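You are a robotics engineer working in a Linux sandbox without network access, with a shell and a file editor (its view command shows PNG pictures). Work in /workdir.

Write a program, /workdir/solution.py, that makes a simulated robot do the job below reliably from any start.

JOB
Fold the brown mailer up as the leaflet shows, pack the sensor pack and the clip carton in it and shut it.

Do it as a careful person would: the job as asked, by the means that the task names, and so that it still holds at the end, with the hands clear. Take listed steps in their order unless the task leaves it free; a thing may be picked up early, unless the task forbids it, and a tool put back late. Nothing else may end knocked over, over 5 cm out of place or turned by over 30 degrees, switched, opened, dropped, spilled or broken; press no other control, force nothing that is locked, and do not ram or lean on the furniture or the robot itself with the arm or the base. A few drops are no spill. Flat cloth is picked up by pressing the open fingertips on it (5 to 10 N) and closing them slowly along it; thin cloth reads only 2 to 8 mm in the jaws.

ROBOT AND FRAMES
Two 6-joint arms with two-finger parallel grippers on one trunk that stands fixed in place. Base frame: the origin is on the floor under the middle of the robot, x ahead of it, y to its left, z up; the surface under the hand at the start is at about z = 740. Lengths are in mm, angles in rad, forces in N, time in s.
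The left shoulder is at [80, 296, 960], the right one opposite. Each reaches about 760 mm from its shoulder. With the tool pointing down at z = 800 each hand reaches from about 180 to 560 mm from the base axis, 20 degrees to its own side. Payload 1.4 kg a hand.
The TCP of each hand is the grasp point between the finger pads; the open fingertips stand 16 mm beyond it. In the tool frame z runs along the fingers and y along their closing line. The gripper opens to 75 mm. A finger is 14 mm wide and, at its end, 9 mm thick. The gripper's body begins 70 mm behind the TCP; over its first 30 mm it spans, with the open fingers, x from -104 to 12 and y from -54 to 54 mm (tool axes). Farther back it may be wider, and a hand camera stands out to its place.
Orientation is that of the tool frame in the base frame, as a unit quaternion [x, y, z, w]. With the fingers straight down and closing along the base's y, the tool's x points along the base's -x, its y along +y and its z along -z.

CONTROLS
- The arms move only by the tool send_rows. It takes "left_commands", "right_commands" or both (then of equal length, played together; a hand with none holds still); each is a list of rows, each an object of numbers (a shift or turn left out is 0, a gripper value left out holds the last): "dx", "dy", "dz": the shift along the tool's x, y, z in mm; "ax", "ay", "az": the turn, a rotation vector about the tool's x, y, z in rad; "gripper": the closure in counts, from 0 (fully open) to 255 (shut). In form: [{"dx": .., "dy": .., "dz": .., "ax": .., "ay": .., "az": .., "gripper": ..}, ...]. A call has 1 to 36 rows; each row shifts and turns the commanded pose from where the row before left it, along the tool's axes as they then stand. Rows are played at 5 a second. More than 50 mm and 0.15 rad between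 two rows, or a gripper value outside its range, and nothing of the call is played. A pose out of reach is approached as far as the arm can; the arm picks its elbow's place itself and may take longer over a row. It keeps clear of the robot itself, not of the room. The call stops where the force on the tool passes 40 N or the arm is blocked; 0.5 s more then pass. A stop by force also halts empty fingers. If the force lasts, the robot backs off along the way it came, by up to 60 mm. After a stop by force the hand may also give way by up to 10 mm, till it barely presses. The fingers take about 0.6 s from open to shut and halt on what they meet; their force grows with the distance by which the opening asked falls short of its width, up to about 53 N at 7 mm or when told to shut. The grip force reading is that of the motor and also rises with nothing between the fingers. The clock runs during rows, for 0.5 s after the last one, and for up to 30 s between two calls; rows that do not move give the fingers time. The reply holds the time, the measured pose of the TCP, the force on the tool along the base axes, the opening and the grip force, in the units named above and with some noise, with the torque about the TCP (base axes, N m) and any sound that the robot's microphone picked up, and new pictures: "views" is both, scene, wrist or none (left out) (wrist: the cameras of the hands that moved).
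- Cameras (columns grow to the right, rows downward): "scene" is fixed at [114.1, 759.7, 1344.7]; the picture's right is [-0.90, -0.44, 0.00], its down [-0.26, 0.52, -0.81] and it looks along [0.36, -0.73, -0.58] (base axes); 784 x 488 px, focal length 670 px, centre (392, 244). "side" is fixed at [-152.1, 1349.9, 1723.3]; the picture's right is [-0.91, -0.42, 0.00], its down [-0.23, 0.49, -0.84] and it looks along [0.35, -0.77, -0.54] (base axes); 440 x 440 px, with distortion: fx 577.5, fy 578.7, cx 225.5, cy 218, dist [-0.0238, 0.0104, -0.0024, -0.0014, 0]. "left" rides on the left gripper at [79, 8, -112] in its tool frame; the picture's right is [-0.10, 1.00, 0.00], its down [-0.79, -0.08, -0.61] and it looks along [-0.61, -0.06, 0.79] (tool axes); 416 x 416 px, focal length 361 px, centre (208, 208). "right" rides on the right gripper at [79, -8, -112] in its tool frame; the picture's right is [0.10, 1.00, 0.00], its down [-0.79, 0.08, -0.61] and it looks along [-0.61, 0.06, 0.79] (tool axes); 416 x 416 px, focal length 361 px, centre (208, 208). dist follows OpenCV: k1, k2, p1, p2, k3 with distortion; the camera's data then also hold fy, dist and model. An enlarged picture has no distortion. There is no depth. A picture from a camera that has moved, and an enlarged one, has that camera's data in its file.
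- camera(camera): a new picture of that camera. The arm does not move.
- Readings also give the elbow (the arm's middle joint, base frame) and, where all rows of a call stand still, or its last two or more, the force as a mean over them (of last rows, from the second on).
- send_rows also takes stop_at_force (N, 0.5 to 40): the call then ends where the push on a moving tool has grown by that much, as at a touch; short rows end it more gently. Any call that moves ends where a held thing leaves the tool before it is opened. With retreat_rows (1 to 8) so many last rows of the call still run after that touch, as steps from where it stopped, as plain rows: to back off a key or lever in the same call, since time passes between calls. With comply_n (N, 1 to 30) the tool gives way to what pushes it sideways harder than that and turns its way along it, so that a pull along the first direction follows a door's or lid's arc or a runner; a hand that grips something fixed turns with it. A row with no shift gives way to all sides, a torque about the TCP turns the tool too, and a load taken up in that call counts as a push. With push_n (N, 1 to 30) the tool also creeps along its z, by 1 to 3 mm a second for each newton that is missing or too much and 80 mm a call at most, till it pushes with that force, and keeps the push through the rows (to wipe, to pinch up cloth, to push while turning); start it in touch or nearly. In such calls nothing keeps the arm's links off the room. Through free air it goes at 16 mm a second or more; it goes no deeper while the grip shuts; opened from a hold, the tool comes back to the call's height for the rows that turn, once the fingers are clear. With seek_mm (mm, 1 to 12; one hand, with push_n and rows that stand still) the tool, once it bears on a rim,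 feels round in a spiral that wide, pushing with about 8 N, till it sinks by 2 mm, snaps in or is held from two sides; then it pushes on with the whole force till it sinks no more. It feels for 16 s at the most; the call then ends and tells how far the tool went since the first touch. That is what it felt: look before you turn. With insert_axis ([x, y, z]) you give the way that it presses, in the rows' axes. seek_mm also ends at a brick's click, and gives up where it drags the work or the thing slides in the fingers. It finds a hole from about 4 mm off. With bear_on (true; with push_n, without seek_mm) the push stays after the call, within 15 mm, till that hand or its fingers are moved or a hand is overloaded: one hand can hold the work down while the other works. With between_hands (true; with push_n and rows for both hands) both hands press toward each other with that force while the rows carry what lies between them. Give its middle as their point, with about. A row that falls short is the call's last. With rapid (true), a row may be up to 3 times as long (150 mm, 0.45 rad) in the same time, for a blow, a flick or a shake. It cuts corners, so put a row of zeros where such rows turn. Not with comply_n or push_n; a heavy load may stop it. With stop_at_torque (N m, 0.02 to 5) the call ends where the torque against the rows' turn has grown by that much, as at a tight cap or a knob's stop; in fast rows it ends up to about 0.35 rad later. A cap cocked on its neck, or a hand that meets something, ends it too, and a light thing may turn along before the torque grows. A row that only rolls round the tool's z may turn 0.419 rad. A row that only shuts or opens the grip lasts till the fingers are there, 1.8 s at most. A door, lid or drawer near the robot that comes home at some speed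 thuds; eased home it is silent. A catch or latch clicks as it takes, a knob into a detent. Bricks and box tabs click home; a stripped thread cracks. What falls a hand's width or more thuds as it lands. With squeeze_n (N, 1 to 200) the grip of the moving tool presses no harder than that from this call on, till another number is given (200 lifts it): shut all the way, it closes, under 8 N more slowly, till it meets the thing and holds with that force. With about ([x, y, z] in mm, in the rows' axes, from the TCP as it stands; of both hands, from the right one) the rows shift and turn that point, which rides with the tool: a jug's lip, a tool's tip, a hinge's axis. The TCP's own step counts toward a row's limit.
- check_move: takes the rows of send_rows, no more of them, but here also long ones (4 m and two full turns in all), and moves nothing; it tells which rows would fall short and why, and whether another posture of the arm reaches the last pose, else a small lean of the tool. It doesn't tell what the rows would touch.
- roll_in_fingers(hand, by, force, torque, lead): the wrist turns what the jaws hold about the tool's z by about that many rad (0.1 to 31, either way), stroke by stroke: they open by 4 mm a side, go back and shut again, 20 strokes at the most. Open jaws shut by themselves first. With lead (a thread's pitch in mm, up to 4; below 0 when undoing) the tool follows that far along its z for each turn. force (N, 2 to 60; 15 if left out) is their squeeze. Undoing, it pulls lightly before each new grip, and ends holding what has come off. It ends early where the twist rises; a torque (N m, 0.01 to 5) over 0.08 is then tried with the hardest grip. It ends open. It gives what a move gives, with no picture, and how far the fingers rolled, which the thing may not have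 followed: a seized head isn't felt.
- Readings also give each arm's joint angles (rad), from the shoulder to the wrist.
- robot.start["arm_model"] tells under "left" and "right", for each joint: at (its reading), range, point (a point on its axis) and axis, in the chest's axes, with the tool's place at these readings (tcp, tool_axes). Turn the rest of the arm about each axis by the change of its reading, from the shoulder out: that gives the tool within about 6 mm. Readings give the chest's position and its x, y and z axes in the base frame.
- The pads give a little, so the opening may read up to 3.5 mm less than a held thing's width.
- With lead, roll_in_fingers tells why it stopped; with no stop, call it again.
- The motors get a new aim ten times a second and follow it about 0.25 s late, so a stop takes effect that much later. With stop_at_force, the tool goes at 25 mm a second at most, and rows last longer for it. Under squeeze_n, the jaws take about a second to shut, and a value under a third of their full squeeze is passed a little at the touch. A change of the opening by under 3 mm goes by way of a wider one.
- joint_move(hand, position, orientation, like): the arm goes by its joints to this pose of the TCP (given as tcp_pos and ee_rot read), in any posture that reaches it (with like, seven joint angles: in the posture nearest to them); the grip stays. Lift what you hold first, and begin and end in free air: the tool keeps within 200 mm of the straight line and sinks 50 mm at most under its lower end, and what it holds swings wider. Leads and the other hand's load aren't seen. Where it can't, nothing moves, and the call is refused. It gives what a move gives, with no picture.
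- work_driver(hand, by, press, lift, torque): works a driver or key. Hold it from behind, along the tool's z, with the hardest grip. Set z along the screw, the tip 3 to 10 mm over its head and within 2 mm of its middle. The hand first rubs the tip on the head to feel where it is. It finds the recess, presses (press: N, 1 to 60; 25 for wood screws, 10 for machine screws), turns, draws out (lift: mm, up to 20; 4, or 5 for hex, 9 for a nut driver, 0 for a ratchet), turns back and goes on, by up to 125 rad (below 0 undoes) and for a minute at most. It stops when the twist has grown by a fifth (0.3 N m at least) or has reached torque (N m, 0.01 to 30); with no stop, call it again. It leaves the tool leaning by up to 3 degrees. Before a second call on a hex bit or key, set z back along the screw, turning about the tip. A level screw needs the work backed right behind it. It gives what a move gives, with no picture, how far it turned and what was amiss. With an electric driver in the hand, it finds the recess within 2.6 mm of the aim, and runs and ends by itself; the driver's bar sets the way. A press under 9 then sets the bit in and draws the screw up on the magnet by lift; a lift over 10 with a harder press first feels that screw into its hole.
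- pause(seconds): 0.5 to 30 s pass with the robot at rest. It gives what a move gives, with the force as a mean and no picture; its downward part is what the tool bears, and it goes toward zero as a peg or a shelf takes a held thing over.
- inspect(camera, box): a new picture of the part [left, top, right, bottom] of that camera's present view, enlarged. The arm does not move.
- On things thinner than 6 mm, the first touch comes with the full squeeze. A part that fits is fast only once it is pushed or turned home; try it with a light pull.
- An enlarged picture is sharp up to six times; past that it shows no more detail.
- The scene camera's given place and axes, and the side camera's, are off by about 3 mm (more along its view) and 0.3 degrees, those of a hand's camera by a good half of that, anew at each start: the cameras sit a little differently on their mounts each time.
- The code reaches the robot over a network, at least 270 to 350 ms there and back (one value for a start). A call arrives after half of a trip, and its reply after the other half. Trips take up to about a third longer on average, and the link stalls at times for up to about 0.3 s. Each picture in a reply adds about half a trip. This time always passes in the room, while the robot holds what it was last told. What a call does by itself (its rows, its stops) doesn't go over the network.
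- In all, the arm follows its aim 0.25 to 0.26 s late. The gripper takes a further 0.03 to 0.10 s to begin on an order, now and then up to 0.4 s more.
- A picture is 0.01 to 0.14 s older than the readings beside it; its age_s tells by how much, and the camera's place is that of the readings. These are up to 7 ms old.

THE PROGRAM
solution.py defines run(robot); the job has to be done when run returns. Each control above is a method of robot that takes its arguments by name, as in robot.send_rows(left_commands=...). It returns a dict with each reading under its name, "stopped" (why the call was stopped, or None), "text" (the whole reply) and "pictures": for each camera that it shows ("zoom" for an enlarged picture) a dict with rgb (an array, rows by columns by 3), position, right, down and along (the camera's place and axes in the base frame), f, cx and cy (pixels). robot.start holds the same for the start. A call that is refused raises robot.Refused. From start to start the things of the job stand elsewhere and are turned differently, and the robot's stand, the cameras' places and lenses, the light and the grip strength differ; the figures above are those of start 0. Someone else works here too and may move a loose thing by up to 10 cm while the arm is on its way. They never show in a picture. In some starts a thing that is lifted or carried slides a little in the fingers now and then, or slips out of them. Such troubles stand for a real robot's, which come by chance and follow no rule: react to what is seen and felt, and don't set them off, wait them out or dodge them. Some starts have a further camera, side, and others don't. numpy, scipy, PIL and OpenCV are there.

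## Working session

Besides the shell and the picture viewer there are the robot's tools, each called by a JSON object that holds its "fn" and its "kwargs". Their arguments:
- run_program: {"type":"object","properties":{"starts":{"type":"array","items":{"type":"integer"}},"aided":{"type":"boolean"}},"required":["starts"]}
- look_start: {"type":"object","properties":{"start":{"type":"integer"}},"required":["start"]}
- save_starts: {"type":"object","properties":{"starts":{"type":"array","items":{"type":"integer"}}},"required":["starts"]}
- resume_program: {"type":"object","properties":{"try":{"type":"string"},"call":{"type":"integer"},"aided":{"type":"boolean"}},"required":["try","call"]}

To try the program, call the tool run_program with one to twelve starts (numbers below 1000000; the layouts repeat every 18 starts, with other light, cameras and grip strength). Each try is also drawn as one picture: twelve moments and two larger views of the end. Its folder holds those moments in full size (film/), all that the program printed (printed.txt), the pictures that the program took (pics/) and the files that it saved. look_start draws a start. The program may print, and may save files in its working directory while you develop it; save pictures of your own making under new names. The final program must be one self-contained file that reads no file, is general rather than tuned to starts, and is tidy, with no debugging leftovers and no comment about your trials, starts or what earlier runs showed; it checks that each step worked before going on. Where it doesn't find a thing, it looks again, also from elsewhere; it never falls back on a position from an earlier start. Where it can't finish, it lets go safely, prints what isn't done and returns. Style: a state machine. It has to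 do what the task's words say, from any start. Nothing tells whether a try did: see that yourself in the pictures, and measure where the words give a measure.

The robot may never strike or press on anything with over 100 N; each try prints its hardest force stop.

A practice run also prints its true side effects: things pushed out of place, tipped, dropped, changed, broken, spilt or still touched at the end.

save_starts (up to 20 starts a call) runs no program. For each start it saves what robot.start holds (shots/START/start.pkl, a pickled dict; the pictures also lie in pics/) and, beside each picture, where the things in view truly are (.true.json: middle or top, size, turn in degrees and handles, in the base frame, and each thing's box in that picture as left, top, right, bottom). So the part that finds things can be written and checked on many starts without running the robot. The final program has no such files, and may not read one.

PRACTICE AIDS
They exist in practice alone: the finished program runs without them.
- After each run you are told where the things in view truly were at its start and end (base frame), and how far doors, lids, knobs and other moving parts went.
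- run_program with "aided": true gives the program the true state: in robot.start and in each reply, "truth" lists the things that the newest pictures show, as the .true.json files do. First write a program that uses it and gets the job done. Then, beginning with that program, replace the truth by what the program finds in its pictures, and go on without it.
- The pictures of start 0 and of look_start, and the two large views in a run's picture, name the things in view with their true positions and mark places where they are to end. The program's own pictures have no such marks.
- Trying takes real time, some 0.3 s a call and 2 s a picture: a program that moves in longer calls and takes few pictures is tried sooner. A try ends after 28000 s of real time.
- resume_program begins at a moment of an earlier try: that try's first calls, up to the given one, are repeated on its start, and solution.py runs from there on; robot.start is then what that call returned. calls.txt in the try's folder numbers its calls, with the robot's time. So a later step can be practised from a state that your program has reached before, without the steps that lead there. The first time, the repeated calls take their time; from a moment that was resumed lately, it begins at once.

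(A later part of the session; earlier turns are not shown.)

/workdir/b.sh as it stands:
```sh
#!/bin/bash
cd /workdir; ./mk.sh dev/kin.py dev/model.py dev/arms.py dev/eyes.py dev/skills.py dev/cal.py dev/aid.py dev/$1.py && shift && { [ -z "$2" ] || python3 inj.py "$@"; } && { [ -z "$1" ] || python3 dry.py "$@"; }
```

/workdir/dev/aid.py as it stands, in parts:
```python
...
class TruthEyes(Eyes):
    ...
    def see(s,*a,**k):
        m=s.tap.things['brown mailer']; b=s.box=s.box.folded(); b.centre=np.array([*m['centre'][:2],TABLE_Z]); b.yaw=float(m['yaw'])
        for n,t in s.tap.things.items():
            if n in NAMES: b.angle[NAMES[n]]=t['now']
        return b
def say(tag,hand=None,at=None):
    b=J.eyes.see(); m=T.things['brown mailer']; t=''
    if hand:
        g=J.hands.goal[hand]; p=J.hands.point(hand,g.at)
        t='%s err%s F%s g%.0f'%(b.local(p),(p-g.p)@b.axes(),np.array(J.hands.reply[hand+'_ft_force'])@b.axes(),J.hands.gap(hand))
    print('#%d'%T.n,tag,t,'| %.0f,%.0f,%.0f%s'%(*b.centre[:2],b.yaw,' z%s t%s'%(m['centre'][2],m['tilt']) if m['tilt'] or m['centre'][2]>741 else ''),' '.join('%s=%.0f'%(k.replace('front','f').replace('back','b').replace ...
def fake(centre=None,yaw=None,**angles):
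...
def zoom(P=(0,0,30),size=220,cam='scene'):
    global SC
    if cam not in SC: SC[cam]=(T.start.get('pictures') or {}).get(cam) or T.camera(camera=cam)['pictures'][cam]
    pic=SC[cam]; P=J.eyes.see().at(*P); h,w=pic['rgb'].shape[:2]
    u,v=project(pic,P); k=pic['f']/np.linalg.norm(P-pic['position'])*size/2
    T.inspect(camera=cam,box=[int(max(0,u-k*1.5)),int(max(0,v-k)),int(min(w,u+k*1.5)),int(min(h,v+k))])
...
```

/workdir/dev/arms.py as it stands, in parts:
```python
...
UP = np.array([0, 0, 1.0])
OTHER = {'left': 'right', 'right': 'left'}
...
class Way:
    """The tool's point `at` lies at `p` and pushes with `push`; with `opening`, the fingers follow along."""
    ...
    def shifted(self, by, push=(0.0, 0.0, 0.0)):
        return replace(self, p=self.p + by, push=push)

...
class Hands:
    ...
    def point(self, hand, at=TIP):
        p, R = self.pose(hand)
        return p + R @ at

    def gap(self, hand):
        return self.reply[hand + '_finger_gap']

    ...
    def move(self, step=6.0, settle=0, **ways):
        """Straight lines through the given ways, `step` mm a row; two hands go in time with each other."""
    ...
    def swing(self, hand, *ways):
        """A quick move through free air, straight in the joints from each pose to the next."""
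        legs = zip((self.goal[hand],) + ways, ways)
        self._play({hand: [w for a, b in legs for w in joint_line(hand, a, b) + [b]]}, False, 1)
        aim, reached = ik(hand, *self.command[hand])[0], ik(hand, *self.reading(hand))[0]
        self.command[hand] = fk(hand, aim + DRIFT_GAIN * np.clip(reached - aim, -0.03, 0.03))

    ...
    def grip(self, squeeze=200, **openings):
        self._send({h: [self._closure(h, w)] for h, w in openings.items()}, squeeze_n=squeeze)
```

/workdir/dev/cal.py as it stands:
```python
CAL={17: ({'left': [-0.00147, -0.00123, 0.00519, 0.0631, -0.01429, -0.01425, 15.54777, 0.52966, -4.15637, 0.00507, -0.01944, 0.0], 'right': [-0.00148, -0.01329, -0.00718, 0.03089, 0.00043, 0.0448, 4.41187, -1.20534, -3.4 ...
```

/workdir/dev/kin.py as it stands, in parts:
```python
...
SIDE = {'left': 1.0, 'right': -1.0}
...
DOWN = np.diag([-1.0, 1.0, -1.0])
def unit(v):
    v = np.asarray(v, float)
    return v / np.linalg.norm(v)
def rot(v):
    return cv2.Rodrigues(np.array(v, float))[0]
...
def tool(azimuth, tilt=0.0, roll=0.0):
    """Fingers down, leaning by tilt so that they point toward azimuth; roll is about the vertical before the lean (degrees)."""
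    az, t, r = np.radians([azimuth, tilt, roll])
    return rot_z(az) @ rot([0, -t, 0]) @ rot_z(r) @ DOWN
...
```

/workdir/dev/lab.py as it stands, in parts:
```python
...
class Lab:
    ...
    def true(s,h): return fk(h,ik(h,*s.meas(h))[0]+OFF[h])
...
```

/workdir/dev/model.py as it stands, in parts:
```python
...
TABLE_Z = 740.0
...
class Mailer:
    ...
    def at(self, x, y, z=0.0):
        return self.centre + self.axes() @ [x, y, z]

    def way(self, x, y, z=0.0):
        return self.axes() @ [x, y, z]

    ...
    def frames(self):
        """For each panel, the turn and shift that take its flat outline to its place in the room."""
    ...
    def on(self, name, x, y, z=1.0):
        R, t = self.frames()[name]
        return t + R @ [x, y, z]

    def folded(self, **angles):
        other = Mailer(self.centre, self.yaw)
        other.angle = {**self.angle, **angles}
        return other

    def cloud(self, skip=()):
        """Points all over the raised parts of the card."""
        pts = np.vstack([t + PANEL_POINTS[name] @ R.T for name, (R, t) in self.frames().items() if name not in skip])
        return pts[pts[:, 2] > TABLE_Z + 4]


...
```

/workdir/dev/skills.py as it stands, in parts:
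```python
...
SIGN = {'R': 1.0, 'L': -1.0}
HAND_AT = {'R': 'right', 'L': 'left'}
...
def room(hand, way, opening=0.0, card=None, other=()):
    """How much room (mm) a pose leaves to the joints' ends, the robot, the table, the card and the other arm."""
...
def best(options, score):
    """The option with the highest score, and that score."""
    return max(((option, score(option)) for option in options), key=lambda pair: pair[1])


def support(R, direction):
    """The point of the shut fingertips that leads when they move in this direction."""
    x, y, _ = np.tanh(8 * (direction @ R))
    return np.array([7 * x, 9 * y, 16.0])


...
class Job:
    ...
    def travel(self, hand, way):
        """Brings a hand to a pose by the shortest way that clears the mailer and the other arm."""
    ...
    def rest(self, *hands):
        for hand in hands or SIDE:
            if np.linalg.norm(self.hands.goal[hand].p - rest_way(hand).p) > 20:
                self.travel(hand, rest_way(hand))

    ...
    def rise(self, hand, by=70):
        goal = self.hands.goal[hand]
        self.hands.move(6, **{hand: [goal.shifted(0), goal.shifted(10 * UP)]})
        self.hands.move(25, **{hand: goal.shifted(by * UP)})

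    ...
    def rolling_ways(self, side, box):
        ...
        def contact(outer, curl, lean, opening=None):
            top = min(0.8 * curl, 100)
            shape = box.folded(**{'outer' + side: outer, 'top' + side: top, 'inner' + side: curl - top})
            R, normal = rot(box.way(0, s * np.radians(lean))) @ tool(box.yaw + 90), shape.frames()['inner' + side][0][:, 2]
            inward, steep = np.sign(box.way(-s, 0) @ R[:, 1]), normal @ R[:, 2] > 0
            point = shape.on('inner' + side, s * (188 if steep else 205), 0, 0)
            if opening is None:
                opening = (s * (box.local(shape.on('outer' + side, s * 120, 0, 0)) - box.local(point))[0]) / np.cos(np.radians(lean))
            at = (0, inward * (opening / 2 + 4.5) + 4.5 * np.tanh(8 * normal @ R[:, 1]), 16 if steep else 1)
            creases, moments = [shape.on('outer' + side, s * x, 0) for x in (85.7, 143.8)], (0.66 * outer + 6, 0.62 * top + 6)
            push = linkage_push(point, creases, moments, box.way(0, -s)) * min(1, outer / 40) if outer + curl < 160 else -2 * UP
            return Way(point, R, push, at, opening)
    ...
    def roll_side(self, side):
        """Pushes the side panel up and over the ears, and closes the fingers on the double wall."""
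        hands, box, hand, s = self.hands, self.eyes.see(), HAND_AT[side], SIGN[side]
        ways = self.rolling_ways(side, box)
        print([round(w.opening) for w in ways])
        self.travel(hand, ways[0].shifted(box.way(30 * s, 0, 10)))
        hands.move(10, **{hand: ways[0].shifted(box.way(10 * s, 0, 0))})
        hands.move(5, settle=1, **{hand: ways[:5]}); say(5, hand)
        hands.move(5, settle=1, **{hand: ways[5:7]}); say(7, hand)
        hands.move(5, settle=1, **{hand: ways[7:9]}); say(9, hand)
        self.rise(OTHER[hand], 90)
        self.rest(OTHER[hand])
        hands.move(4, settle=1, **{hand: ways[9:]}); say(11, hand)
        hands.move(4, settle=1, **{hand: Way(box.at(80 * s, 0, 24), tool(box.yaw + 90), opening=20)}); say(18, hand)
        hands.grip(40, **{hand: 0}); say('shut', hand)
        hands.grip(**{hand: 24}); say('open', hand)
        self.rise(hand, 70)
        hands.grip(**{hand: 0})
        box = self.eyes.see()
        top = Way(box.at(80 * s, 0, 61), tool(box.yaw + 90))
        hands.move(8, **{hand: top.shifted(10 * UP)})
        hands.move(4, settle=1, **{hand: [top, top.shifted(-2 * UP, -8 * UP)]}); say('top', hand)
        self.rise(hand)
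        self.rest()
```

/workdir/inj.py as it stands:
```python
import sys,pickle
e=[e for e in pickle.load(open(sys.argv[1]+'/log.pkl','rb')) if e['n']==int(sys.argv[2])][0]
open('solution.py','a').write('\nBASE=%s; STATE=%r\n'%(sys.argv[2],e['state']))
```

{"fn": "resume_program", "kwargs": {"try": "runs/041_start17", "call": 179, "aided": true}}

```text
start 17: the program ran to its end; ended at 589 s after 33 calls; force stops 1, the hardest at 46 N; side effects: sb box right side is still touched; sb box right inner is still touched; picture: runs/048_start17/film.png
truly, at the start (base frame, mm): brown mailer middle [387.0, 68.0, 741.0], turned -149.0 degrees; sensor pack middle [382.0, 270.0, 748.0], turned -12.0 degrees; brown mailer inside top [389.0, 65.0, 742.0], turned -149.0 degrees; clip carton middle [284.0, -147.0, 748.0], turned -23.0 degrees; brown mailer front wall middle [344.0, 138.0, 741.0], turned to 0.0 degrees (shut 90.0, open 0.0); brown mailer right inner wall middle [236.0, -24.0, 741.0], turned to 0.0 degrees (shut 90.0, open 0.0); brown mailer right wall top middle [262.0, -8.0, 741.0], turned to 0.0 degrees (shut 90.0, open 0.0); brown mailer right front ear middle [254.0, 82.0, 741.0], turned to -0.0 degrees (shut 90.0, open 0.0); brown mailer right back ear middle [338.0, -56.0, 741.0], turned to 0.0 degrees (shut 90.0, open 0.0); brown mailer right outer wall middle [289.0, 8.0, 741.0], turned to -0.0 degrees (shut 90.0, open 0.0); brown mailer left front ear middle [436.0, 193.0, 741.0], turned to -0.0 degrees (shut 90.0, open 0.0); brown mailer right lid wing middle [389.0, -125.0, 741.0], turned to 0.0 degrees (shut 90.0, open 0.0); brown mailer back wall middle [430.0, -2.0, 741.0], turned to -0.0 degrees (shut 90.0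, open 0.0); brown mailer left outer wall middle [485.0, 128.0, 741.0], turned to -0.0 degrees (shut 90.0, open 0.0); brown mailer lid middle [472.0, -72.0, 741.0], turned to -0.0 degrees (shut 90.0, open 0.0); brown mailer left wall top middle [512.0, 144.0, 741.0], turned to 0.0 degrees (shut 90.0, open 0.0)
truly, at the end (base frame, mm): brown mailer middle [377.0, -224.0, 758.0], turned -158.0 degrees; sensor pack middle [310.0, 270.0, 748.0], turned -12.0 degrees; brown mailer inside top [378.0, -228.0, 759.0], turned -158.0 degrees; clip carton middle [237.0, -150.0, 748.0], turned -6.0 degrees; brown mailer right wall top middle [291.0, -261.0, 799.0], turned to 88.9 degrees (shut 90.0, open 0.0); brown mailer right inner wall middle [298.0, -257.0, 772.0], turned to 91.6 degrees (shut 90.0, open 0.0); brown mailer right outer wall middle [294.0, -259.0, 770.0], turned to 89.5 degrees (shut 90.0, open 0.0); brown mailer right front ear middle [284.0, -228.0, 771.0], turned to 89.4 degrees (shut 90.0, open 0.0); brown mailer right back ear middle [308.0, -289.0, 771.0], turned to 89.4 degrees (shut 90.0, open 0.0); brown mailer front wall middle [350.0, -175.0, 787.0], turned to 85.7 degrees (shut 90.0, open 0.0); brown mailer back wall middle [393.0, -279.0, 786.0], turned to 83.4 degrees (shut 90.0, open 0.0); brown mailer right lid wing middle [310.0, -363.0, 828.0], turned to -0.0 degrees (shut 90.0, open 0.0); brown mailer lid middle [399.0, -325.0, 846.0], turned to -43.9 degrees (shut 90.0, open 0.0); brown mailer left front ear middle [437.0, -165.0, 804.0], turned to 83.9 degrees (shut 90.0, open 0.0); brown mailer left back ear middle [463.0, -226.0, 804.0], turned to 82.1 degrees (shut 90.0, open 0.0); brown mailer left outer wall middle [481.0, -181.0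, 781.0], turned to -0.4 degrees (shut 90.0, open 0.0)
truly, parts that move: brown mailer front wall turns from 90 (shut) to 0 (open) degrees: 0 at the start, 0 to 86.7 on the way, 85.7 at the end; brown mailer right inner wall turns from 90 (shut) to 0 (open) degrees: 0 at the start, 0 to 108.1 on the way, 91.6 at the end; brown mailer right wall top turns from 90 (shut) to 0 (open) degrees: 0 at the start, 0 to 95.2 on the way, 88.9 at the end; brown mailer right front ear turns from 90 (shut) to 0 (open) degrees: -0 at the start, -0 to 90 on the way, 89.4 at the end; brown mailer right back ear turns from 90 (shut) to 0 (open) degrees: 0 at the start, 0 to 90.1 on the way, 89.4 at the end; brown mailer right outer wall turns from 90 (shut) to 0 (open) degrees: -0 at the start, -0 to 90.4 on the way, 89.5 at the end; brown mailer left front ear turns from 90 (shut) to 0 (open) degrees: -0 at the start, -0 to 84.6 on the way, 83.9 at the end; brown mailer right lid wing turns from 90 (shut) to 0 (open) degrees: 0 at the start, -0.9 to 1 on the way, -0 at the end
#179 start  | 426,0,-91 f=87 b=83 lid=-48 feR=85 beR=85 feL=85 beL=83
37.767331708524544 [-30.   0.   2.] [ 0.3  0.  -1. ] [-1.  0.  0.]
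#186 edge -0.1 [203.3  -0.4   0.1] err[-1.7 -0.4  0. ] F[ 6.6 -2.   2.2] g0 | 426,0,-91 f=87 b=83 lid=-47 feR=85 beR=85 feL=85 beL=83
#188 pried [175.3  -1.1  51.1] err[ 0.2 -1.1  1.5] F[0.9 1.6 0.9] g0 | 426,0,-91 f=87 b=83 lid=-47 feR=85 beR=85 tR=42 iR=17 feL=85 beL=83
#189 off  | 426,0,-91 f=87 b=83 lid=-47 feR=85 beR=85 tR=17 iR=3 feL=85 beL=83
[0, 0, 0, 30, 64, 64, 64, 57, 53, 46, 39, 32]
#192 5 [105.9  -1.8  93. ] err[ 1.6 -1.8 -1.2] F[2.2 0.3 0.5] g64 | 426,0,-91 f=87 b=83 lid=-47 feR=85 beR=85 oR=48 tR=50 iR=15 feL=85 beL=83
#193 7 [46.  -0.3 81. ] err[ 1.  -0.3  0.8] F[ 0.6 -1.9  0.8] g64 | 426,0,-91 f=86 b=82 lid=-47 feR=90 beR=90 oR=90 tR=50 iR=12 feL=85 beL=83
#194 9 [42.9 -0.3 51.9] err[ 6.2 -0.3 -4.2] F[ 1.  -1.9  0.8] g56 | 426,0,-91 f=86 b=83 lid=-47 feR=90 beR=90 oR=90 tR=77 iR=26 feL=85 beL=83
#198 11 [56.2 -2.3 27.3] err[ 0.5 -0.3 -1.6] F[-0.5 -0.2  1.2] g32 | 426,1,-89 f=86 b=84 lid=-44 feR=90 beR=90 oR=90 tR=93 iR=48 feL=84 beL=83
#199 18 [77.6 -4.1 23.8] err[-0.4 -0.7 -0.2] F[ 0.9 -1.8 -0.1] g20 | 428,-2,-90 z741.0 t1 f=86 b=85 lid=-46 feR=90 beR=90 oR=90 tR=95 iR=63 feL=84 beL=82
#200 shut [84.6 -3.4 24.9] err[1.5 0.6 0.9] F[ 0.1 -0.2  0.7] g6 | 430,3,-91 f=86 b=84 lid=-46 feR=90 beR=90 oR=90 tR=73 iR=107 feL=84 beL=82
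#201 open [78.9 -4.5 25.1] err[0.9 0.9 1.1] F[-0.  -0.1 -0.4] g24 | 430,-2,-90 f=86 b=84 lid=-46 feR=89 beR=89 oR=88 tR=72 iR=85 feL=84 beL=82
#206 top [83.3 16.3 64.6] err[ 1.3 -0.7  5.6] F[ 0.1 -0.1 12. ] g5 | 391,4,-90 z771.0 t35 f=86 b=84 lid=-44 feR=90 beR=90 oR=90 tR=74 iR=107 feL=84 beL=82
#209 end  | 284,-257,-90 z897.0 t35 f=86 b=84 lid=-44 feR=90 beR=90 oR=90 tR=74 iR=107 feL=84 beL=82
28.52316810652487 [10. -0.  2.] [ 0.2 -0.1 -1. ] [-1. -0.  0.]
  >> heard: click, click
  >> stops so far: 1, the hardest at 46 N
  >> stopped in row 5 (right hand): the force on the tool passed its limit at 46 N (the readings are from after the stop); the commanded pose is now the measured one
#212 SNAG the arm was stopped: stopped in row 5 (right hand): the force on the tool passed its limit at 46 N (the readings are from after the stop); the commanded pose is now the measured one  | 377,-224,-158 z758.0 t11 f=86 b=83 lid=-44 feR=89 beR=89 oR=90 tR=89 iR=92 feL=84 beL=82
```

```bash
cd /workdir
python3 - <<'E'
s=open('dev/skills.py').read()
a=s.index("        hands.move(4, settle=1, **{hand: Way(box.at(80 * s, 0, 24)")
s=s[:a]+"""        hands.move(4, settle=1, **{hand: Way(box.at(80 * s, 0, 20), tool(box.yaw + 90), opening=20)}); say(18, hand)
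        hands.grip(45, **{hand: 0}); say('shut', hand)
        grasp = Way(hands.point(hand), tool(box.yaw + 90))
        for squeeze, push in ((4, 10), (7, 16), (10, 22)):
            hands.grip(squeeze, **{hand: 0})
            try:
                hands.move(4, settle=2, **{hand: grasp.shifted(-3 * UP, -push * UP)})
            except Snag:
                pass
            say('down %.1f' % hands.reply[hand + '_grip_force'], hand)
            if 'click' in hands.reply['text']:
                break
        hands.move(4, **{hand: Way(hands.point(hand), grasp.R)})
        hands.grip(**{hand: 24}); say('open', hand)
        self.rise(hand, 90)
        hands.grip(**{hand: 0})
        self.rest()
"""
open('dev/skills.py','w').write(s)
E
./b.sh x10 runs/041_start17 179
```

```text
37.708920803913294 [-30.   0.   2.] [ 0.3  0.  -1. ] [-1.  0.  0.]
[0, 0, 0, 30, 64, 64, 64, 57, 53, 46, 39, 32]
36.3011968543482 [30. -0.  2.] [ 0.3  0.  -1. ] [-1.  0.  0.]
[0, 0, 0, 30, 64, 64, 64, 57, 53, 46, 39, 32]
```

{"fn": "resume_program", "kwargs": {"try": "runs/041_start17", "call": 179, "aided": true}}

```text
start 17: the program ran to its end; ended at 657 s after 62 calls; force stops 0; side effects: none; picture: runs/049_start17/film.png
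truly, at the start (base frame, mm): brown mailer middle [387.0, 68.0, 741.0], turned -149.0 degrees; sensor pack middle [382.0, 270.0, 748.0], turned -12.0 degrees; brown mailer inside top [389.0, 65.0, 742.0], turned -149.0 degrees; clip carton middle [284.0, -147.0, 748.0], turned -23.0 degrees; brown mailer front wall middle [344.0, 138.0, 741.0], turned to 0.0 degrees (shut 90.0, open 0.0); brown mailer right inner wall middle [236.0, -24.0, 741.0], turned to 0.0 degrees (shut 90.0, open 0.0); brown mailer right wall top middle [262.0, -8.0, 741.0], turned to 0.0 degrees (shut 90.0, open 0.0); brown mailer right front ear middle [254.0, 82.0, 741.0], turned to -0.0 degrees (shut 90.0, open 0.0); brown mailer right back ear middle [338.0, -56.0, 741.0], turned to 0.0 degrees (shut 90.0, open 0.0); brown mailer right outer wall middle [289.0, 8.0, 741.0], turned to -0.0 degrees (shut 90.0, open 0.0); brown mailer left front ear middle [436.0, 193.0, 741.0], turned to -0.0 degrees (shut 90.0, open 0.0); brown mailer right lid wing middle [389.0, -125.0, 741.0], turned to 0.0 degrees (shut 90.0, open 0.0); brown mailer back wall middle [430.0, -2.0, 741.0], turned to -0.0 degrees (shut 90.0, open 0.0); brown mailer left outer wall middle [485.0, 128.0, 741.0], turned to -0.0 degrees (shut 90.0, open 0.0); brown mailer lid middle [472.0, -72.0, 741.0], turned to -0.0 degrees (shut 90.0, open 0.0); brown mailer left wall top middle [512.0, 144.0, 741.0], turned to 0.0 degrees (shut 90.0, open 0.0)
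truly, at the end (base frame, mm): brown mailer middle [433.0, -1.0, 741.0], turned -91.0 degrees; sensor pack middle [310.0, 270.0, 748.0], turned -12.0 degrees; brown mailer inside top [437.0, -1.0, 742.0], turned -91.0 degrees; clip carton middle [237.0, -150.0, 748.0], turned -6.0 degrees; brown mailer left wall top middle [434.0, 83.0, 799.0], turned to 88.2 degrees (shut 90.0, open 0.0); brown mailer right wall top middle [431.0, -84.0, 800.0], turned to 78.6 degrees (shut 90.0, open 0.0); brown mailer left front ear middle [402.0, 83.0, 770.0], turned to 89.4 degrees (shut 90.0, open 0.0); brown mailer right front ear middle [399.0, -84.0, 770.0], turned to 89.4 degrees (shut 90.0, open 0.0); brown mailer left outer wall middle [434.0, 85.0, 770.0], turned to 89.5 degrees (shut 90.0, open 0.0); brown mailer right outer wall middle [431.0, -87.0, 770.0], turned to 89.6 degrees (shut 90.0, open 0.0); brown mailer left inner wall middle [434.0, 81.0, 771.0], turned to 92.0 degrees (shut 90.0, open 0.0); brown mailer right inner wall middle [432.0, -82.0, 771.0], turned to 100.6 degrees (shut 90.0, open 0.0); brown mailer right back ear middle [465.0, -85.0, 771.0], turned to 89.4 degrees (shut 90.0, open 0.0); brown mailer left back ear middle [468.0, 82.0, 771.0], turned to 89.4 degrees (shut 90.0, open 0.0); brown mailer right lid wing middle [536.0, -102.0, 829.0], turned to -1.3 degrees (shut 90.0, open 0.0); brown mailer left lid wing middle [539.0, 97.0, 829.0], turned to -0.9 degrees (shut 90.0, open 0.0)
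truly, parts that move: brown mailer front wall turns from 90 (shut) to 0 (open) degrees: 0 at the start, 0 to 86.7 on the way, 85.6 at the end; brown mailer right inner wall turns from 90 (shut) to 0 (open) degrees: 0 at the start, 0 to 108 on the way, 100.6 at the end; brown mailer right wall top turns from 90 (shut) to 0 (open) degrees: 0 at the start, 0 to 93.9 on the way, 78.6 at the end; brown mailer right front ear turns from 90 (shut) to 0 (open) degrees: -0 at the start, -0 to 90.1 on the way, 89.4 at the end; brown mailer right back ear turns from 90 (shut) to 0 (open) degrees: 0 at the start, 0 to 90.1 on the way, 89.4 at the end; brown mailer right outer wall turns from 90 (shut) to 0 (open) degrees: -0 at the start, -0 to 90.4 on the way, 89.6 at the end; brown mailer left front ear turns from 90 (shut) to 0 (open) degrees: -0 at the start, -0 to 89.8 on the way, 89.4 at the end; brown mailer right lid wing turns from 90 (shut) to 0 (open) degrees: 0 at the start, -3.1 to 0.5 on the way, -1.3 at the end
1.5 -7.6] F[-0.9 -1.4 14. ] g7 | 428,5,-91 f=86 b=83 lid=-80 feR=90 beR=90 oR=90 tR=82 iR=98 wR=-3 feL=84 beL=82
#206 down 5.7 [83.2  1.1  9.9] err[-0.7  2.8 -8.1] F[-0.  -3.1 19.1] g7 | 428,4,-91 f=86 b=83 lid=-80 feR=90 beR=90 oR=90 tR=82 iR=98 wR=-3 feL=84 beL=82
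#208 open [83.8  4.3 11.2] err[-0.4  4.2  1.4] F[ 0.7 -1.3  1.2] g25 | 429,5,-91 z751.0 t10 f=86 b=83 lid=-51 feR=90 beR=90 oR=90 tR=78 iR=101 feL=84 beL=82
#212 end  | 428,5,-91 f=86 b=83 lid=-49 feR=90 beR=90 oR=90 tR=78 iR=101 feL=84 beL=82
36.0901615608013 [30. -0.  2.] [ 0.3  0.  -1. ] [-1.  0.  0.]
#219 edge -1.5 [-201.7   -0.1   -0.6] err[ 3.3 -0.1  0.4] F[-5.7 -2.3  0.6] g0 | 428,5,-91 f=86 b=83 lid=-49 feR=89 beR=90 oR=90 tR=78 iR=101 feL=84 beL=82
#221 pried [-177.1   -0.6   48.3] err[-2.1 -0.6 -0.2] F[-2.7 -3.5  0.6] g0 | 428,5,-91 f=86 b=83 lid=-49 feR=89 beR=90 oR=90 tR=78 iR=101 feL=84 beL=82 tL=37 iL=19
#222 off  | 428,5,-91 f=86 b=83 lid=-48 feR=89 beR=90 oR=90 tR=78 iR=101 feL=84 beL=82 tL=14 iL=5
[0, 0, 0, 30, 64, 64, 64, 57, 53, 46, 39, 32]
#225 5 [-105.3   -2.8   94.9] err[-1.  -2.8  0.6] F[-1.6  0.3 -0.3] g64 | 428,5,-91 f=86 b=83 lid=-48 feR=89 beR=90 oR=90 tR=78 iR=101 feL=84 beL=82 oL=48 tL=47 iL=17
#226 7 [-44.3  -3.   79.5] err[ 0.6 -3.  -0.8] F[-0.4 -4.   1.8] g64 | 428,5,-91 f=86 b=83 lid=-48 feR=89 beR=90 oR=90 tR=78 iR=101 feL=89 beL=89 oL=90 tL=50 iL=16
#227 9 [-43.5  -3.   50.7] err[-6.8 -3.  -5.4] F[-1.   0.8  1. ] g56 | 428,5,-91 f=86 b=83 lid=-48 feR=89 beR=89 oR=90 tR=79 iR=101 feL=90 beL=90 oL=90 tL=84 iL=18
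#231 11 [-55.5  -4.1  26.4] err[-1.7 -2.3 -2.4] F[ 0.8 -0.1  0.3] g32 | 428,6,-93 f=86 b=85 lid=-47 feR=89 beR=89 oR=90 tR=79 iR=101 feL=90 beL=90 oL=90 tL=97 iL=44
#232 18 [-76.6  -3.8  20.8] err[ 4.4 -1.4  0.8] F[1.1 1.1 1.9] g20 | 429,4,-92 f=86 b=85 lid=-51 feR=89 beR=89 oR=90 tR=79 iR=101 feL=90 beL=90 oL=90 tL=100 iL=60
#233 shut [-83.8  -4.4  21.4] err[ 1.2 -1.3  1.4] F[0.7 0.2 1.3] g5 | 431,0,-91 f=86 b=84 lid=-49 feR=89 beR=89 oR=90 tR=79 iR=101 feL=90 beL=90 oL=90 tL=73 iL=107
  >> heard: click, click
#235 down 5.2 [-82.4  -4.1  15.6] err[ 1.4  0.3 -2.8] F[0.7 0.2 7.7] g6 | 431,0,-91 f=86 b=84 lid=-59 feR=89 beR=89 oR=90 tR=79 iR=101 feL=89 beL=89 oL=90 tL=88 iL=92
#237 open [-83.6  -6.2  15.9] err[-0.3 -0.   0.3] F[-0.1 -0.9 -0.4] g24 | 433,-1,-91 z743.0 t3 f=86 b=84 lid=-50 feR=89 beR=89 oR=90 tR=79 iR=101 feL=89 beL=89 oL=90 tL=88 iL=92
#241 end  | 433,-1,-91 f=86 b=84 lid=-49 feR=89 beR=89 oR=90 tR=79 iR=101 feL=89 beL=89 oL=90 tL=88 iL=92
```

```bash
cd /workdir && sed -n 8,14p runs/049_start17/printed.txt | cut -c1-200
```

```text
#193 7 [46.4  1.2 81.5] err[1.4 1.2 1.2] F[ 0.7 -1.   1.1] g64 | 426,0,-91 f=86 b=82 lid=-47 feR=90 beR=90 oR=90 tR=47 iR=15 feL=85 beL=83
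#194 9 [43.1  0.8 53. ] err[ 6.4  0.8 -3.1] F[ 1.9 -1.4  1.3] g56 | 426,0,-91 f=86 b=82 lid=-47 feR=90 beR=90 oR=90 tR=76 iR=25 feL=85 beL=83
#198 11 [56.2 -0.9 24.8] err[ 1.4  0.1 -4. ] F[-0.7 -0.6  1.5] g32 | 426,0,-90 f=86 b=84 lid=-46 feR=90 beR=90 oR=90 tR=93 iR=51 feL=84 beL=83
#199 18 [78.6 -2.  21.2] err[-4.4  0.4  1.2] F[-0.4  0.9  1.1] g20 | 427,3,-90 f=86 b=84 lid=-52 feR=90 beR=90 oR=90 tR=94 iR=66 feL=84 beL=82
#200 shut [84.9 -1.7 21. ] err[-0.1  0.2  1. ] F[-0.6  0.9  1.5] g5 | 428,5,-91 z742.0 t0 f=86 b=82 lid=-49 feR=90 beR=90 oR=90 tR=72 iR=108 feL=84 beL=82
#202 down 4.9 [84.8 -1.4 16.9] err[-0.1  0.2 -1.1] F[-0.1 -1.1  8.1] g7 | 428,5,-91 f=86 b=83 lid=-62 feR=90 beR=90 oR=90 tR=81 iR=100 feL=84 beL=82
#204 down 5.4 [84.5 -0.2 10.3] err[-0.4  1.5 -7.6] F[-0.9 -1.4 14. ] g7 | 428,5,-91 f=86 b=83 lid=-80 feR=90 beR=90 oR=90 tR=82 iR=98 wR=-3 feL=84 beL=82
```

View /workdir/runs/049_start17/film.png

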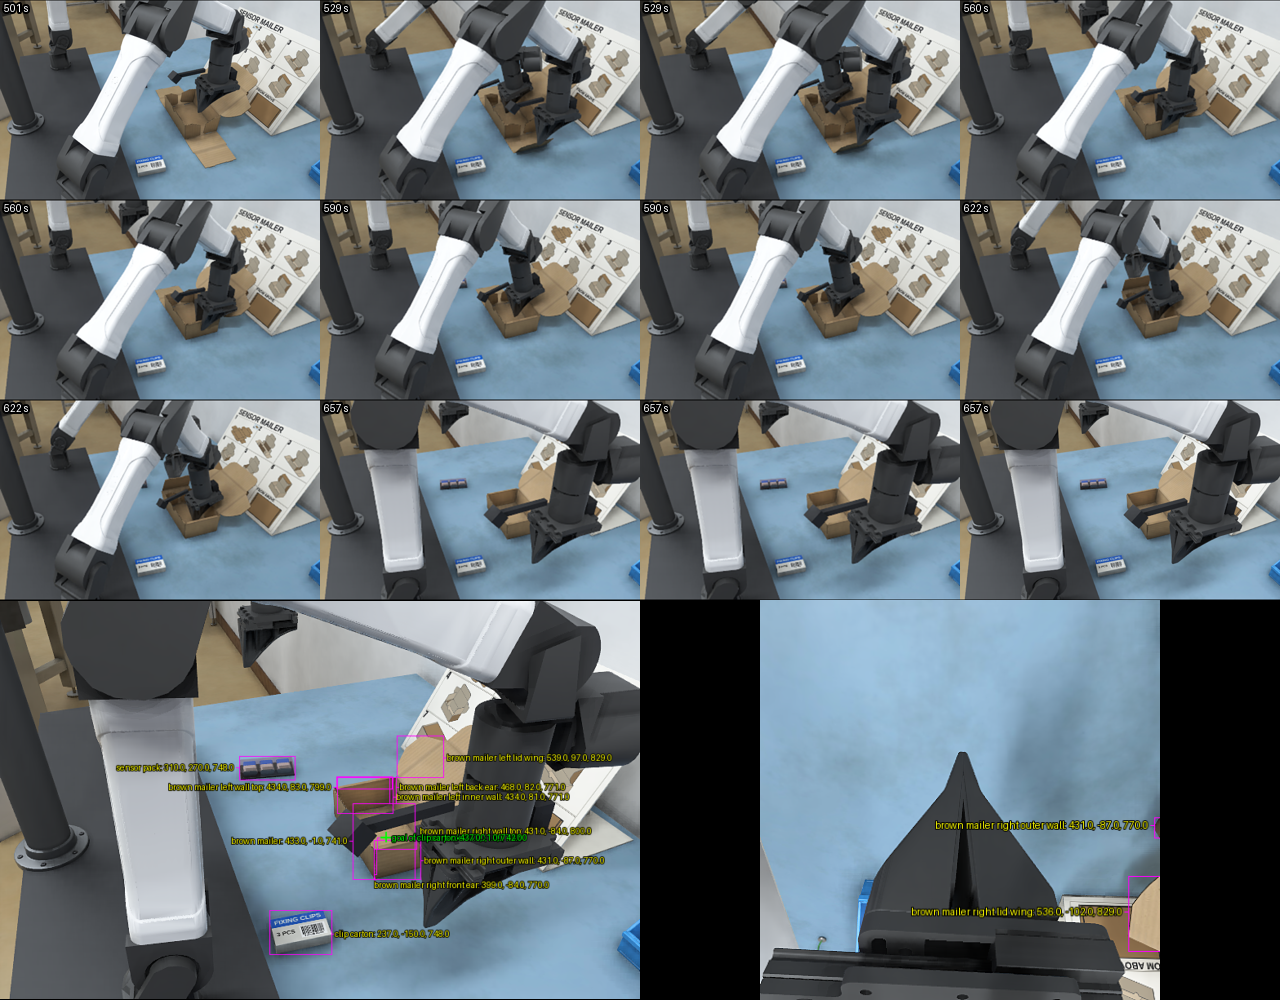

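```bash
cd /workdir && python3 - <<'E'
s=open('dev/skills.py').read()
a=s.index("        hands.move(4, settle=1, **{hand: Way(box.at(80 * s, 0, 20)")
s=s[:a]+"""        hands.move(4, settle=1, **{hand: Way(box.at(78 * s, -8, 22), tool(box.yaw + 90, 12), opening=20)}); say(18, hand)
        self.seat_tabs(hand)

    def seat_tabs(self, hand):
        \"\"\"Squeezes the double wall till its tabs stand over the slots, then drags the inner wall down till they click.\"\"\"
        hands, R = self.hands, self.hands.goal[hand].R
        for squeeze, push in ((8, 15), (11, 20), (5, 12)):
            hands.grip(45, **{hand: 0})
            grasp = Way(hands.point(hand), R)
            hands.grip(squeeze, **{hand: 0})
            try:
                hands.move(4, settle=2, **{hand: grasp.shifted(-3 * UP, -push * UP)})
            except Snag:
                pass
            say('down %.1f' % hands.reply[hand + '_grip_force'], hand)
            clicked = 'click' in hands.reply['text']
            hands.move(8, **{hand: Way(hands.point(hand), R)})
            hands.grip(**{hand: 20})
            hands.move(6, **{hand: grasp})
            if clicked:
                break
        self.rise(hand, 80)
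        hands.grip(**{hand: 0})
        self.rest()
"""
s=s.replace("rot(box.way(0, s * np.radians(lean))) @ tool(box.yaw + 90), shape","rot(box.way(0, s * np.radians(lean))) @ tool(box.yaw + 90, 10 * (outer + curl > 190)), shape")
s=s.replace("point = shape.on('inner' + side, s * (188 if steep else 205), 0, 0)","point = shape.on('inner' + side, s * (188 if steep else 205), -5, 0)")
open('dev/skills.py','w').write(s)
E
./b.sh x10 runs/041_start17 179
```

```text
38.02114997787354 [-30.   0.   2.] [ 0.3  0.  -1. ] [-1.  0.  0.]
[0, 0, 0, 30, 64, 64, 64, 57, 53, 46, 39, 32]
36.54745911074584 [30. -0.  2.] [ 0.3  0.  -1. ] [-1.  0.  0.]
[0, 0, 0, 30, 64, 64, 64, 57, 53, 46, 39, 32]
!!gap 57 10 [418.9  63.5 793.8] [399.5 -45.5 722.8]
!!gap 58 10 [418.9  63.5 793.8] [430.1 -22.4 775.9]
```

{"fn": "resume_program", "kwargs": {"try": "runs/041_start17", "call": 179, "aided": true}}

```text
start 17: the program ran to its end; ended at 655 s after 60 calls; force stops 0; side effects: none; picture: runs/050_start17/film.png
truly, at the start (base frame, mm): brown mailer middle [387.0, 68.0, 741.0], turned -149.0 degrees; sensor pack middle [382.0, 270.0, 748.0], turned -12.0 degrees; brown mailer inside top [389.0, 65.0, 742.0], turned -149.0 degrees; clip carton middle [284.0, -147.0, 748.0], turned -23.0 degrees; brown mailer front wall middle [344.0, 138.0, 741.0], turned to 0.0 degrees (shut 90.0, open 0.0); brown mailer right inner wall middle [236.0, -24.0, 741.0], turned to 0.0 degrees (shut 90.0, open 0.0); brown mailer right wall top middle [262.0, -8.0, 741.0], turned to 0.0 degrees (shut 90.0, open 0.0); brown mailer right front ear middle [254.0, 82.0, 741.0], turned to -0.0 degrees (shut 90.0, open 0.0); brown mailer right back ear middle [338.0, -56.0, 741.0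], turned to 0.0 degrees (shut 90.0, open 0.0); brown mailer right outer wall middle [289.0, 8.0, 741.0], turned to -0.0 degrees (shut 90.0, open 0.0); brown mailer left front ear middle [436.0, 193.0, 741.0], turned to -0.0 degrees (shut 90.0, open 0.0); brown mailer right lid wing middle [389.0, -125.0, 741.0], turned to 0.0 degrees (shut 90.0, open 0.0); brown mailer back wall middle [430.0, -2.0, 741.0], turned to -0.0 degrees (shut 90.0, open 0.0); brown mailer left outer wall middle [485.0, 128.0, 741.0], turned to -0.0 degrees (shut 90.0, open 0.0); brown mailer lid middle [472.0, -72.0, 741.0], turned to -0.0 degrees (shut 90.0, open 0.0); brown mailer left wall top middle [512.0, 144.0, 741.0], turned to 0.0 degrees (shut 90.0, open 0.0)
truly, at the end (base frame, mm): brown mailer middle [422.0, -2.0, 741.0], turned -91.0 degrees; sensor pack middle [310.0, 270.0, 748.0], turned -12.0 degrees; brown mailer inside top [426.0, -2.0, 742.0], turned -91.0 degrees; clip carton middle [237.0, -150.0, 748.0], turned -6.0 degrees; brown mailer right wall top middle [421.0, -86.0, 799.0], turned to 91.0 degrees (shut 90.0, open 0.0); brown mailer right front ear middle [389.0, -85.0, 770.0], turned to 89.4 degrees (shut 90.0, open 0.0); brown mailer left wall top middle [424.0, 82.0, 799.0], turned to 91.5 degrees (shut 90.0, open 0.0); brown mailer left front ear middle [392.0, 82.0, 770.0], turned to 89.4 degrees (shut 90.0, open 0.0); brown mailer right outer wall middle [421.0, -88.0, 770.0], turned to 89.5 degrees (shut 90.0, open 0.0); brown mailer right inner wall middle [421.0, -83.0, 770.0], turned to 88.6 degrees (shut 90.0, open 0.0); brown mailer left outer wall middle [424.0, 84.0, 770.0], turned to 89.5 degrees (shut 90.0, open 0.0); brown mailer left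 inner wall middle [424.0, 80.0, 770.0], turned to 88.9 degrees (shut 90.0, open 0.0); brown mailer right lid wing middle [520.0, -103.0, 834.0], turned to 0.4 degrees (shut 90.0, open 0.0); brown mailer right back ear middle [454.0, -86.0, 771.0], turned to 89.4 degrees (shut 90.0, open 0.0); brown mailer left lid wing middle [523.0, 96.0, 834.0], turned to 1.3 degrees (shut 90.0, open 0.0); brown mailer left back ear middle [457.0, 81.0, 771.0], turned to 89.4 degrees (shut 90.0, open 0.0)
truly, parts that move: brown mailer front wall turns from 90 (shut) to 0 (open) degrees: 0 at the start, 0 to 86.7 on the way, 85.7 at the end; brown mailer right inner wall turns from 90 (shut) to 0 (open) degrees: 0 at the start, 0 to 107.7 on the way, 88.6 at the end; brown mailer right wall top turns from 90 (shut) to 0 (open) degrees: 0 at the start, 0 to 96.4 on the way, 91 at the end; brown mailer right front ear turns from 90 (shut) to 0 (open) degrees: -0 at the start, -0 to 90 on the way, 89.4 at the end; brown mailer right back ear turns from 90 (shut) to 0 (open) degrees: 0 at the start, 0 to 90.1 on the way, 89.4 at the end; brown mailer right outer wall turns from 90 (shut) to 0 (open) degrees: -0 at the start, -0 to 90.4 on the way, 89.5 at the end; brown mailer left front ear turns from 90 (shut) to 0 (open) degrees: -0 at the start, -0 to 90 on the way, 89.4 at the end; brown mailer right lid wing turns from 90 (shut) to 0 (open) degrees: 0 at the start, 0 to 0.5 on the way, 0.4 at the end
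4 iR=15 feL=85 beL=83
#193 7 [45.8 -5.7 80.3] err[ 0.8 -0.7  0. ] F[ 1.3 -1.1  1.7] g64 | 426,0,-91 f=86 b=82 lid=-47 feR=90 beR=90 oR=90 tR=50 iR=14 feL=85 beL=83
#194 9 [40.7 -5.4 52.6] err[ 4.  -0.4 -3.5] F[ 0.9 -0.9  0.7] g56 | 426,0,-91 f=86 b=83 lid=-47 feR=90 beR=90 oR=90 tR=78 iR=23 feL=85 beL=83
#198 11 [56.  -6.6 23.9] err[ 1.3 -1.6 -5. ] F[-1.   0.1  0.7] g32 | 425,0,-90 f=86 b=84 lid=-47 feR=90 beR=90 oR=90 tR=95 iR=50 feL=84 beL=83
#199 18 [78.2 -6.6 21.5] err[-1.7  0.8 -0.5] F[-1.   1.4  0.6] g20 | 424,2,-90 f=86 b=85 lid=-46 feR=90 beR=90 oR=90 tR=96 iR=64 feL=84 beL=82
  >> heard: click, click
#202 down 6.4 [84.  -9.7  5.3] err[  1.4  -5.2 -14.2] F[-2.2  1.7  7.6] g7 | 424,3,-91 f=86 b=84 lid=-45 feR=89 beR=89 oR=90 tR=92 iR=89 feL=84 beL=82
#209 end  | 424,3,-91 f=86 b=84 lid=-45 feR=89 beR=89 oR=90 tR=92 iR=89 feL=84 beL=82
35.55060685118528 [30. -0.  2.] [ 0.3  0.  -1. ] [-1.  0.  0.]
#216 edge -1.3 [-202.1   -2.3   -1. ] err[ 2.9 -2.3  0.2] F[-6.1 -2.3  3.1] g0 | 424,3,-91 f=86 b=84 lid=-45 feR=89 beR=89 oR=90 tR=91 iR=89 feL=84 beL=82
#218 pried [-176.7   -2.4   47.8] err[-1.6 -2.4 -0.5] F[-4.  -4.6  1. ] g0 | 424,3,-91 f=86 b=84 lid=-45 feR=89 beR=89 oR=90 tR=91 iR=89 feL=84 beL=82 tL=26 iL=30
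#219 off  | 424,3,-91 f=86 b=84 lid=-45 feR=89 beR=89 oR=90 tR=91 iR=89 feL=84 beL=82 tL=9 iL=10
[0, 0, 0, 30, 64, 64, 64, 57, 53, 46, 39, 32]
#222 5 [-102.9   -4.8   96.1] err[1.5 0.2 1.8] F[-0.9  0.7  1.2] g64 | 424,3,-91 f=86 b=84 lid=-45 feR=89 beR=89 oR=90 tR=91 iR=89 feL=84 beL=83 oL=51 tL=32 iL=30
#223 7 [-44.1  -7.   80.4] err[ 0.9 -2.   0.2] F[-1.4 -1.5  1.1] g64 | 424,3,-91 f=86 b=84 lid=-45 feR=89 beR=89 oR=90 tR=91 iR=89 feL=90 beL=90 oL=90 tL=36 iL=29
#224 9 [-41.8  -6.8  52. ] err[-5.1 -1.8 -4.1] F[-0.8 -0.5  0.5] g56 | 424,3,-91 f=86 b=84 lid=-45 feR=89 beR=89 oR=90 tR=91 iR=89 feL=90 beL=90 oL=90 tL=70 iL=32
#228 11 [-55.7  -8.   27.5] err[ 0.1 -2.  -1.4] F[0.7 0.2 0.6] g32 | 424,2,-92 f=86 b=84 lid=-44 feR=89 beR=89 oR=90 tR=91 iR=89 feL=89 beL=89 oL=89 tL=94 iL=49
#229 18 [-78.1  -7.7  24.3] err[3.8 0.8 2.3] F[ 2.6  2.4 -0.2] g23 | 423,-1,-92 f=86 b=84 lid=-44 feR=89 beR=89 oR=90 tR=91 iR=89 feL=89 beL=89 oL=89 tL=93 iL=65
  >> heard: click, click
#232 down 5.8 [-81.2 -13.5   5.3] err[ -0.1  -7.8 -15.6] F[1.9 1.9 6.3] g7 | 423,-2,-91 z742.0 t1 f=86 b=84 lid=-44 feR=89 beR=89 oR=90 tR=91 iR=89 feL=89 beL=89 oL=90 tL=92 iL=89
#239 end  | 422,-2,-91 f=86 b=84 lid=-43 feR=89 beR=89 oR=90 tR=91 iR=89 feL=89 beL=89 oL=90 tL=92 iL=89
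```

```bash
cd /workdir
cat >> dev/skills.py <<'E'

    def pick(self, name, goal, yaw):
        """Takes an item across its width and lays it down with the middle of its underside at the goal."""
        hands, (centre, turn) = self.hands, self.eyes.item(name)
        def grasp(p, heading_):
            return Way(p + 3 * UP, tool(heading_))
        card = self.eyes.box.cloud()
        (hand, take, leave), score = best(product(SIDE, (turn, turn + 180), (yaw, yaw + 180)),
                                          lambda o: min(room(o[0], grasp(centre, o[1]), 75, card), room(o[0], grasp(goal, o[2]), 60)))
        print(hand, score)
        self.rest(OTHER[hand])
        hands.grip(**{hand: 75})
        self.travel(hand, grasp(centre, take).shifted(60 * UP))
        hands.move(12, settle=1, **{hand: grasp(centre, take)})
        hands.grip(15, **{hand: 0}); say('held', hand)
        hands.move(20, **{hand: grasp(centre, take).shifted(110 * UP)})
        self.travel(hand, grasp(goal, leave).shifted(100 * UP))
        hands.move(12, settle=1, **{hand: [grasp(goal, leave).shifted(15 * UP), grasp(goal, leave)]}); say('down', hand)
        hands.grip(**{hand: hands.gap(hand) + 12})
        self.rise(hand, 100)
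        hands.grip(**{hand: 0})
        self.rest()

    def wing_ways(self, box, side, R):
        s, axis = SIGN[side], box.way(1, 0)
        def contact(lid, wing):
            shape = box.folded(lid=lid, **{'wing' + side: wing})
            normal = shape.frames()['wing' + side][0][:, 2]
            steep = normal @ R[:, 2] > 0
            point = shape.on('wing' + side, s * (111 if steep else 127), 183, 0)
            lever, down = np.cross(axis, point - shape.on('lid', 0, 111.4)), unit(box.way(0, -0.45, -1))
            push = (0.6 * wing + 5) / (34 if steep else 50) * normal * (wing > 0)
            push = push + np.clip((min(lid - box.angle['lid'], 65) - push @ lever) / max(down @ lever, 20), 0, 1.2) * down
            return Way(point, R, push, support(R, normal) - (0, 0, 0 if steep else 16))
        rest = box.angle['lid']
        return [contact(*m) for m in ((rest, 0), (rest + 10, 15), (rest + 20, 32), (-14, 50), (-9, 70), (-4, 88), (2, 100), (14, 103), (28, 103), (42, 101), (56, 98))]

    def fold_wings(self):
        """Both hands fold the wings in and bring the lid down till the wings stand between the side walls."""
        hands, box = self.hands, self.eyes.see()
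        ways = {HAND_AT[side]: self.wing_ways(box, side, rot(box.way(0, s * np.radians(45))) @ tool(box.yaw + 90)) for side, s in SIGN.items()}
        for side, s in SIGN.items():
            hand = HAND_AT[side]
            print([round(room(hand, w)) for w in ways[hand]])
            self.travel(hand, ways[hand][0].shifted(box.way(40 * s, 0, 0)))
            hands.move(10, **{hand: ways[hand][0].shifted(box.way(8 * s, 0, -4))})
        for a, b in ((0, 3), (3, 5), (5, 7), (7, 9), (9, 11)):
            hands.move(5, settle=1, **{h: w[a:b] for h, w in ways.items()}); say(b, 'left'); say(b, 'right')
        hands.move(6, **{HAND_AT[side]: hands.goal[HAND_AT[side]].shifted(box.way(30 * s, 0, 10)) for side, s in SIGN.items()}); say('off')
E
python3 - <<'E'
s=open('/workdir/dev/aid.py').read()
s=s.replace("def say(tag","""    def item(s,name):
        t=s.tap.things[name]; return np.array([*t['centre'][:2],TABLE_Z]),t['yaw']
def say(tag""")
s=s.replace("for k,v in b.angle.items() if abs(v)>1.5))","for k,v in b.angle.items() if abs(v)>1.5 and not (k[-1] in 'LR' and k[0]!='w' and abs(v-90)<2.6 and b.angle['inner'+k[-1]]>80)))")
open('/workdir/dev/aid.py','w').write(s)
E
cat > dev/x12.py <<'E'
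START=17
def exp():
    say('start')
    b=J.eyes.see(); J.pick('sensor pack',b.at(0,4,2),b.yaw)
    b=J.eyes.see(); J.pick('clip carton',b.at(0,4,19),b.yaw)
    say('packed'); print([T.things[n]['centre'] for n in ('sensor pack','clip carton')])
    J.fold_wings(); zoom((0,0,70),260)
E
./b.sh x12 runs/050_start17 239
```

```text
left 44.97118742596224
left -9.0
!!path 15 left -1 body -1 [ 226.  -169.1  765. ]
!!path 16 left -1 body -1 [ 226.  -169.1  765. ]
[[310.0, 270.0, 748.0], [237.0, -150.0, 748.0]]
[-27, -3, 19, 40, 54, 69, 84, 97, 109, 115, 115]
tight right -28 -31 [ 532.8 -171.   844.9]
[-36, -12, 10, 32, 46, 61, 76, 90, 101, 107, 107]
tight left -39 -42 [538.7 163.  844.9]
```

```bash
cd /workdir && cat > items.py <<'E'
from off import *
import json,glob
for s in range(18):
    th={}
    for f in glob.glob(f'shots/{s}/pics/*.true.json'):
        for t in json.load(open(f))['things']: th[t['name']]=t
    out=[]
    for n in ('sensor pack','clip carton'):
        t=th.get(n)
        if not t: out.append('?'); continue
        c=np.array([*t['centre'][:2],743.])
        o,sc=best(product(SIDE,(0,180),(0,-15,15,-28,30)),lambda o:min(25,room(o[0],Way(c,tool(t['yaw']+o[1],o[2])),75))-abs(o[2])/10)
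        out.append('%s %d %s %.0f'%(t['centre'],t['yaw'],o,sc))
    print(s,*out,'|',[(k[:8],t['centre'][:2]) for k,t in th.items() if not k.startswith(('brown','sensor','clip'))], th['leaflet'].get('yaw') if 'leaflet' in th else '')
print(th['leaflet'])
E
python3 items.py
```

```text
0 [367.0, 329.0, 748.0] 179 ('left', 180, 0) 25 [418.0, -138.0, 748.0] -17 ('right', 0, 0) 25 | [] 
1 [510.0, 335.0, 748.0] 54 ('left', 0, 15) 24 [343.0, -330.0, 748.0] 5 ('right', 0, 0) 25 | [] 
2 [463.0, 444.0, 748.0] 76 ('left', 0, 0) 25 [571.0, -158.0, 748.0] -128 ('right', 180, 30) -18 | [] 
3 [286.0, 257.0, 748.0] -133 ('left', 180, 0) 25 [476.0, -292.0, 748.0] -150 ('right', 180, 0) 25 | [] 
4 [380.0, 341.0, 748.0] -115 ('left', 180, 0) 25 [348.0, -199.0, 748.0] 160 ('right', 180, 0) 25 | [] 
5 [329.0, 347.0, 748.0] -22 ('left', 0, 0) 25 [328.0, -361.0, 748.0] -117 ('right', 0, 0) 25 | [] 
6 [477.0, 492.0, 748.0] 60 ('left', 0, 0) 25 [556.0, -193.0, 748.0] -28 ('right', 0, 30) 2 | [] 
7 [365.0, 351.0, 748.0] -118 ('left', 180, 0) 25 [319.0, -220.0, 748.0] -115 ('right', 180, 0) 25 | [] 
8 [490.0, 407.0, 748.0] -137 ('left', 180, 15) 24 [410.0, -259.0, 748.0] -167 ('right', 180, 0) 25 | [] 
9 [300.0, 172.0, 748.0] -24 ('left', 0, 0) 25 [319.0, -425.0, 748.0] -141 ('right', 0, 0) 25 | [] 
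10 [283.0, 207.0, 748.0] 130 ('left', 180, 0) 25 [253.0, -397.0, 748.0] -94 ('right', 180, 0) 25 | [] 
11 [510.0, 458.0, 748.0] 139 ('left', 0, -15) 24 [485.0, -260.0, 748.0] -100 ('right', 0, 0) 25 | [] 
12 [293.0, 345.0, 748.0] 77 ('left', 0, 0) 25 [546.0, -271.0, 748.0] -59 ('right', 180, 0) 10 | [] 
13 [446.0, 373.0, 748.0] -16 ('left', 0, 0) 25 [400.0, -306.0, 748.0] -127 ('right', 180, 0) 25 | [] 
14 [426.0, 360.0, 748.0] -101 ('left', 0, 0) 25 [430.0, -294.0, 748.0] 168 ('right', 180, 0) 25 | [] 
15 [505.0, 366.0, 748.0] -17 ('left', 0, 15) 24 [350.0, -263.0, 748.0] -56 ('right', 0, 0) 25 | [] 
16 [532.0, 208.0, 750.0] -51 ('left', 0, 30) 21 [479.0, -207.0, 748.0] -144 ('right', 180, 0) 25 | [] 
17 [382.0, 270.0, 748.0] -12 ('left', 0, 0) 25 [284.0, -147.0, 748.0] -23 ('right', 0, 0) 24 | [] Traceback (most recent call last):
  File "/workdir/items.py", line 15, in <module>
    print(th['leaflet'])
          ~~^^^^^^^^^^^
KeyError: 'leaflet'
```

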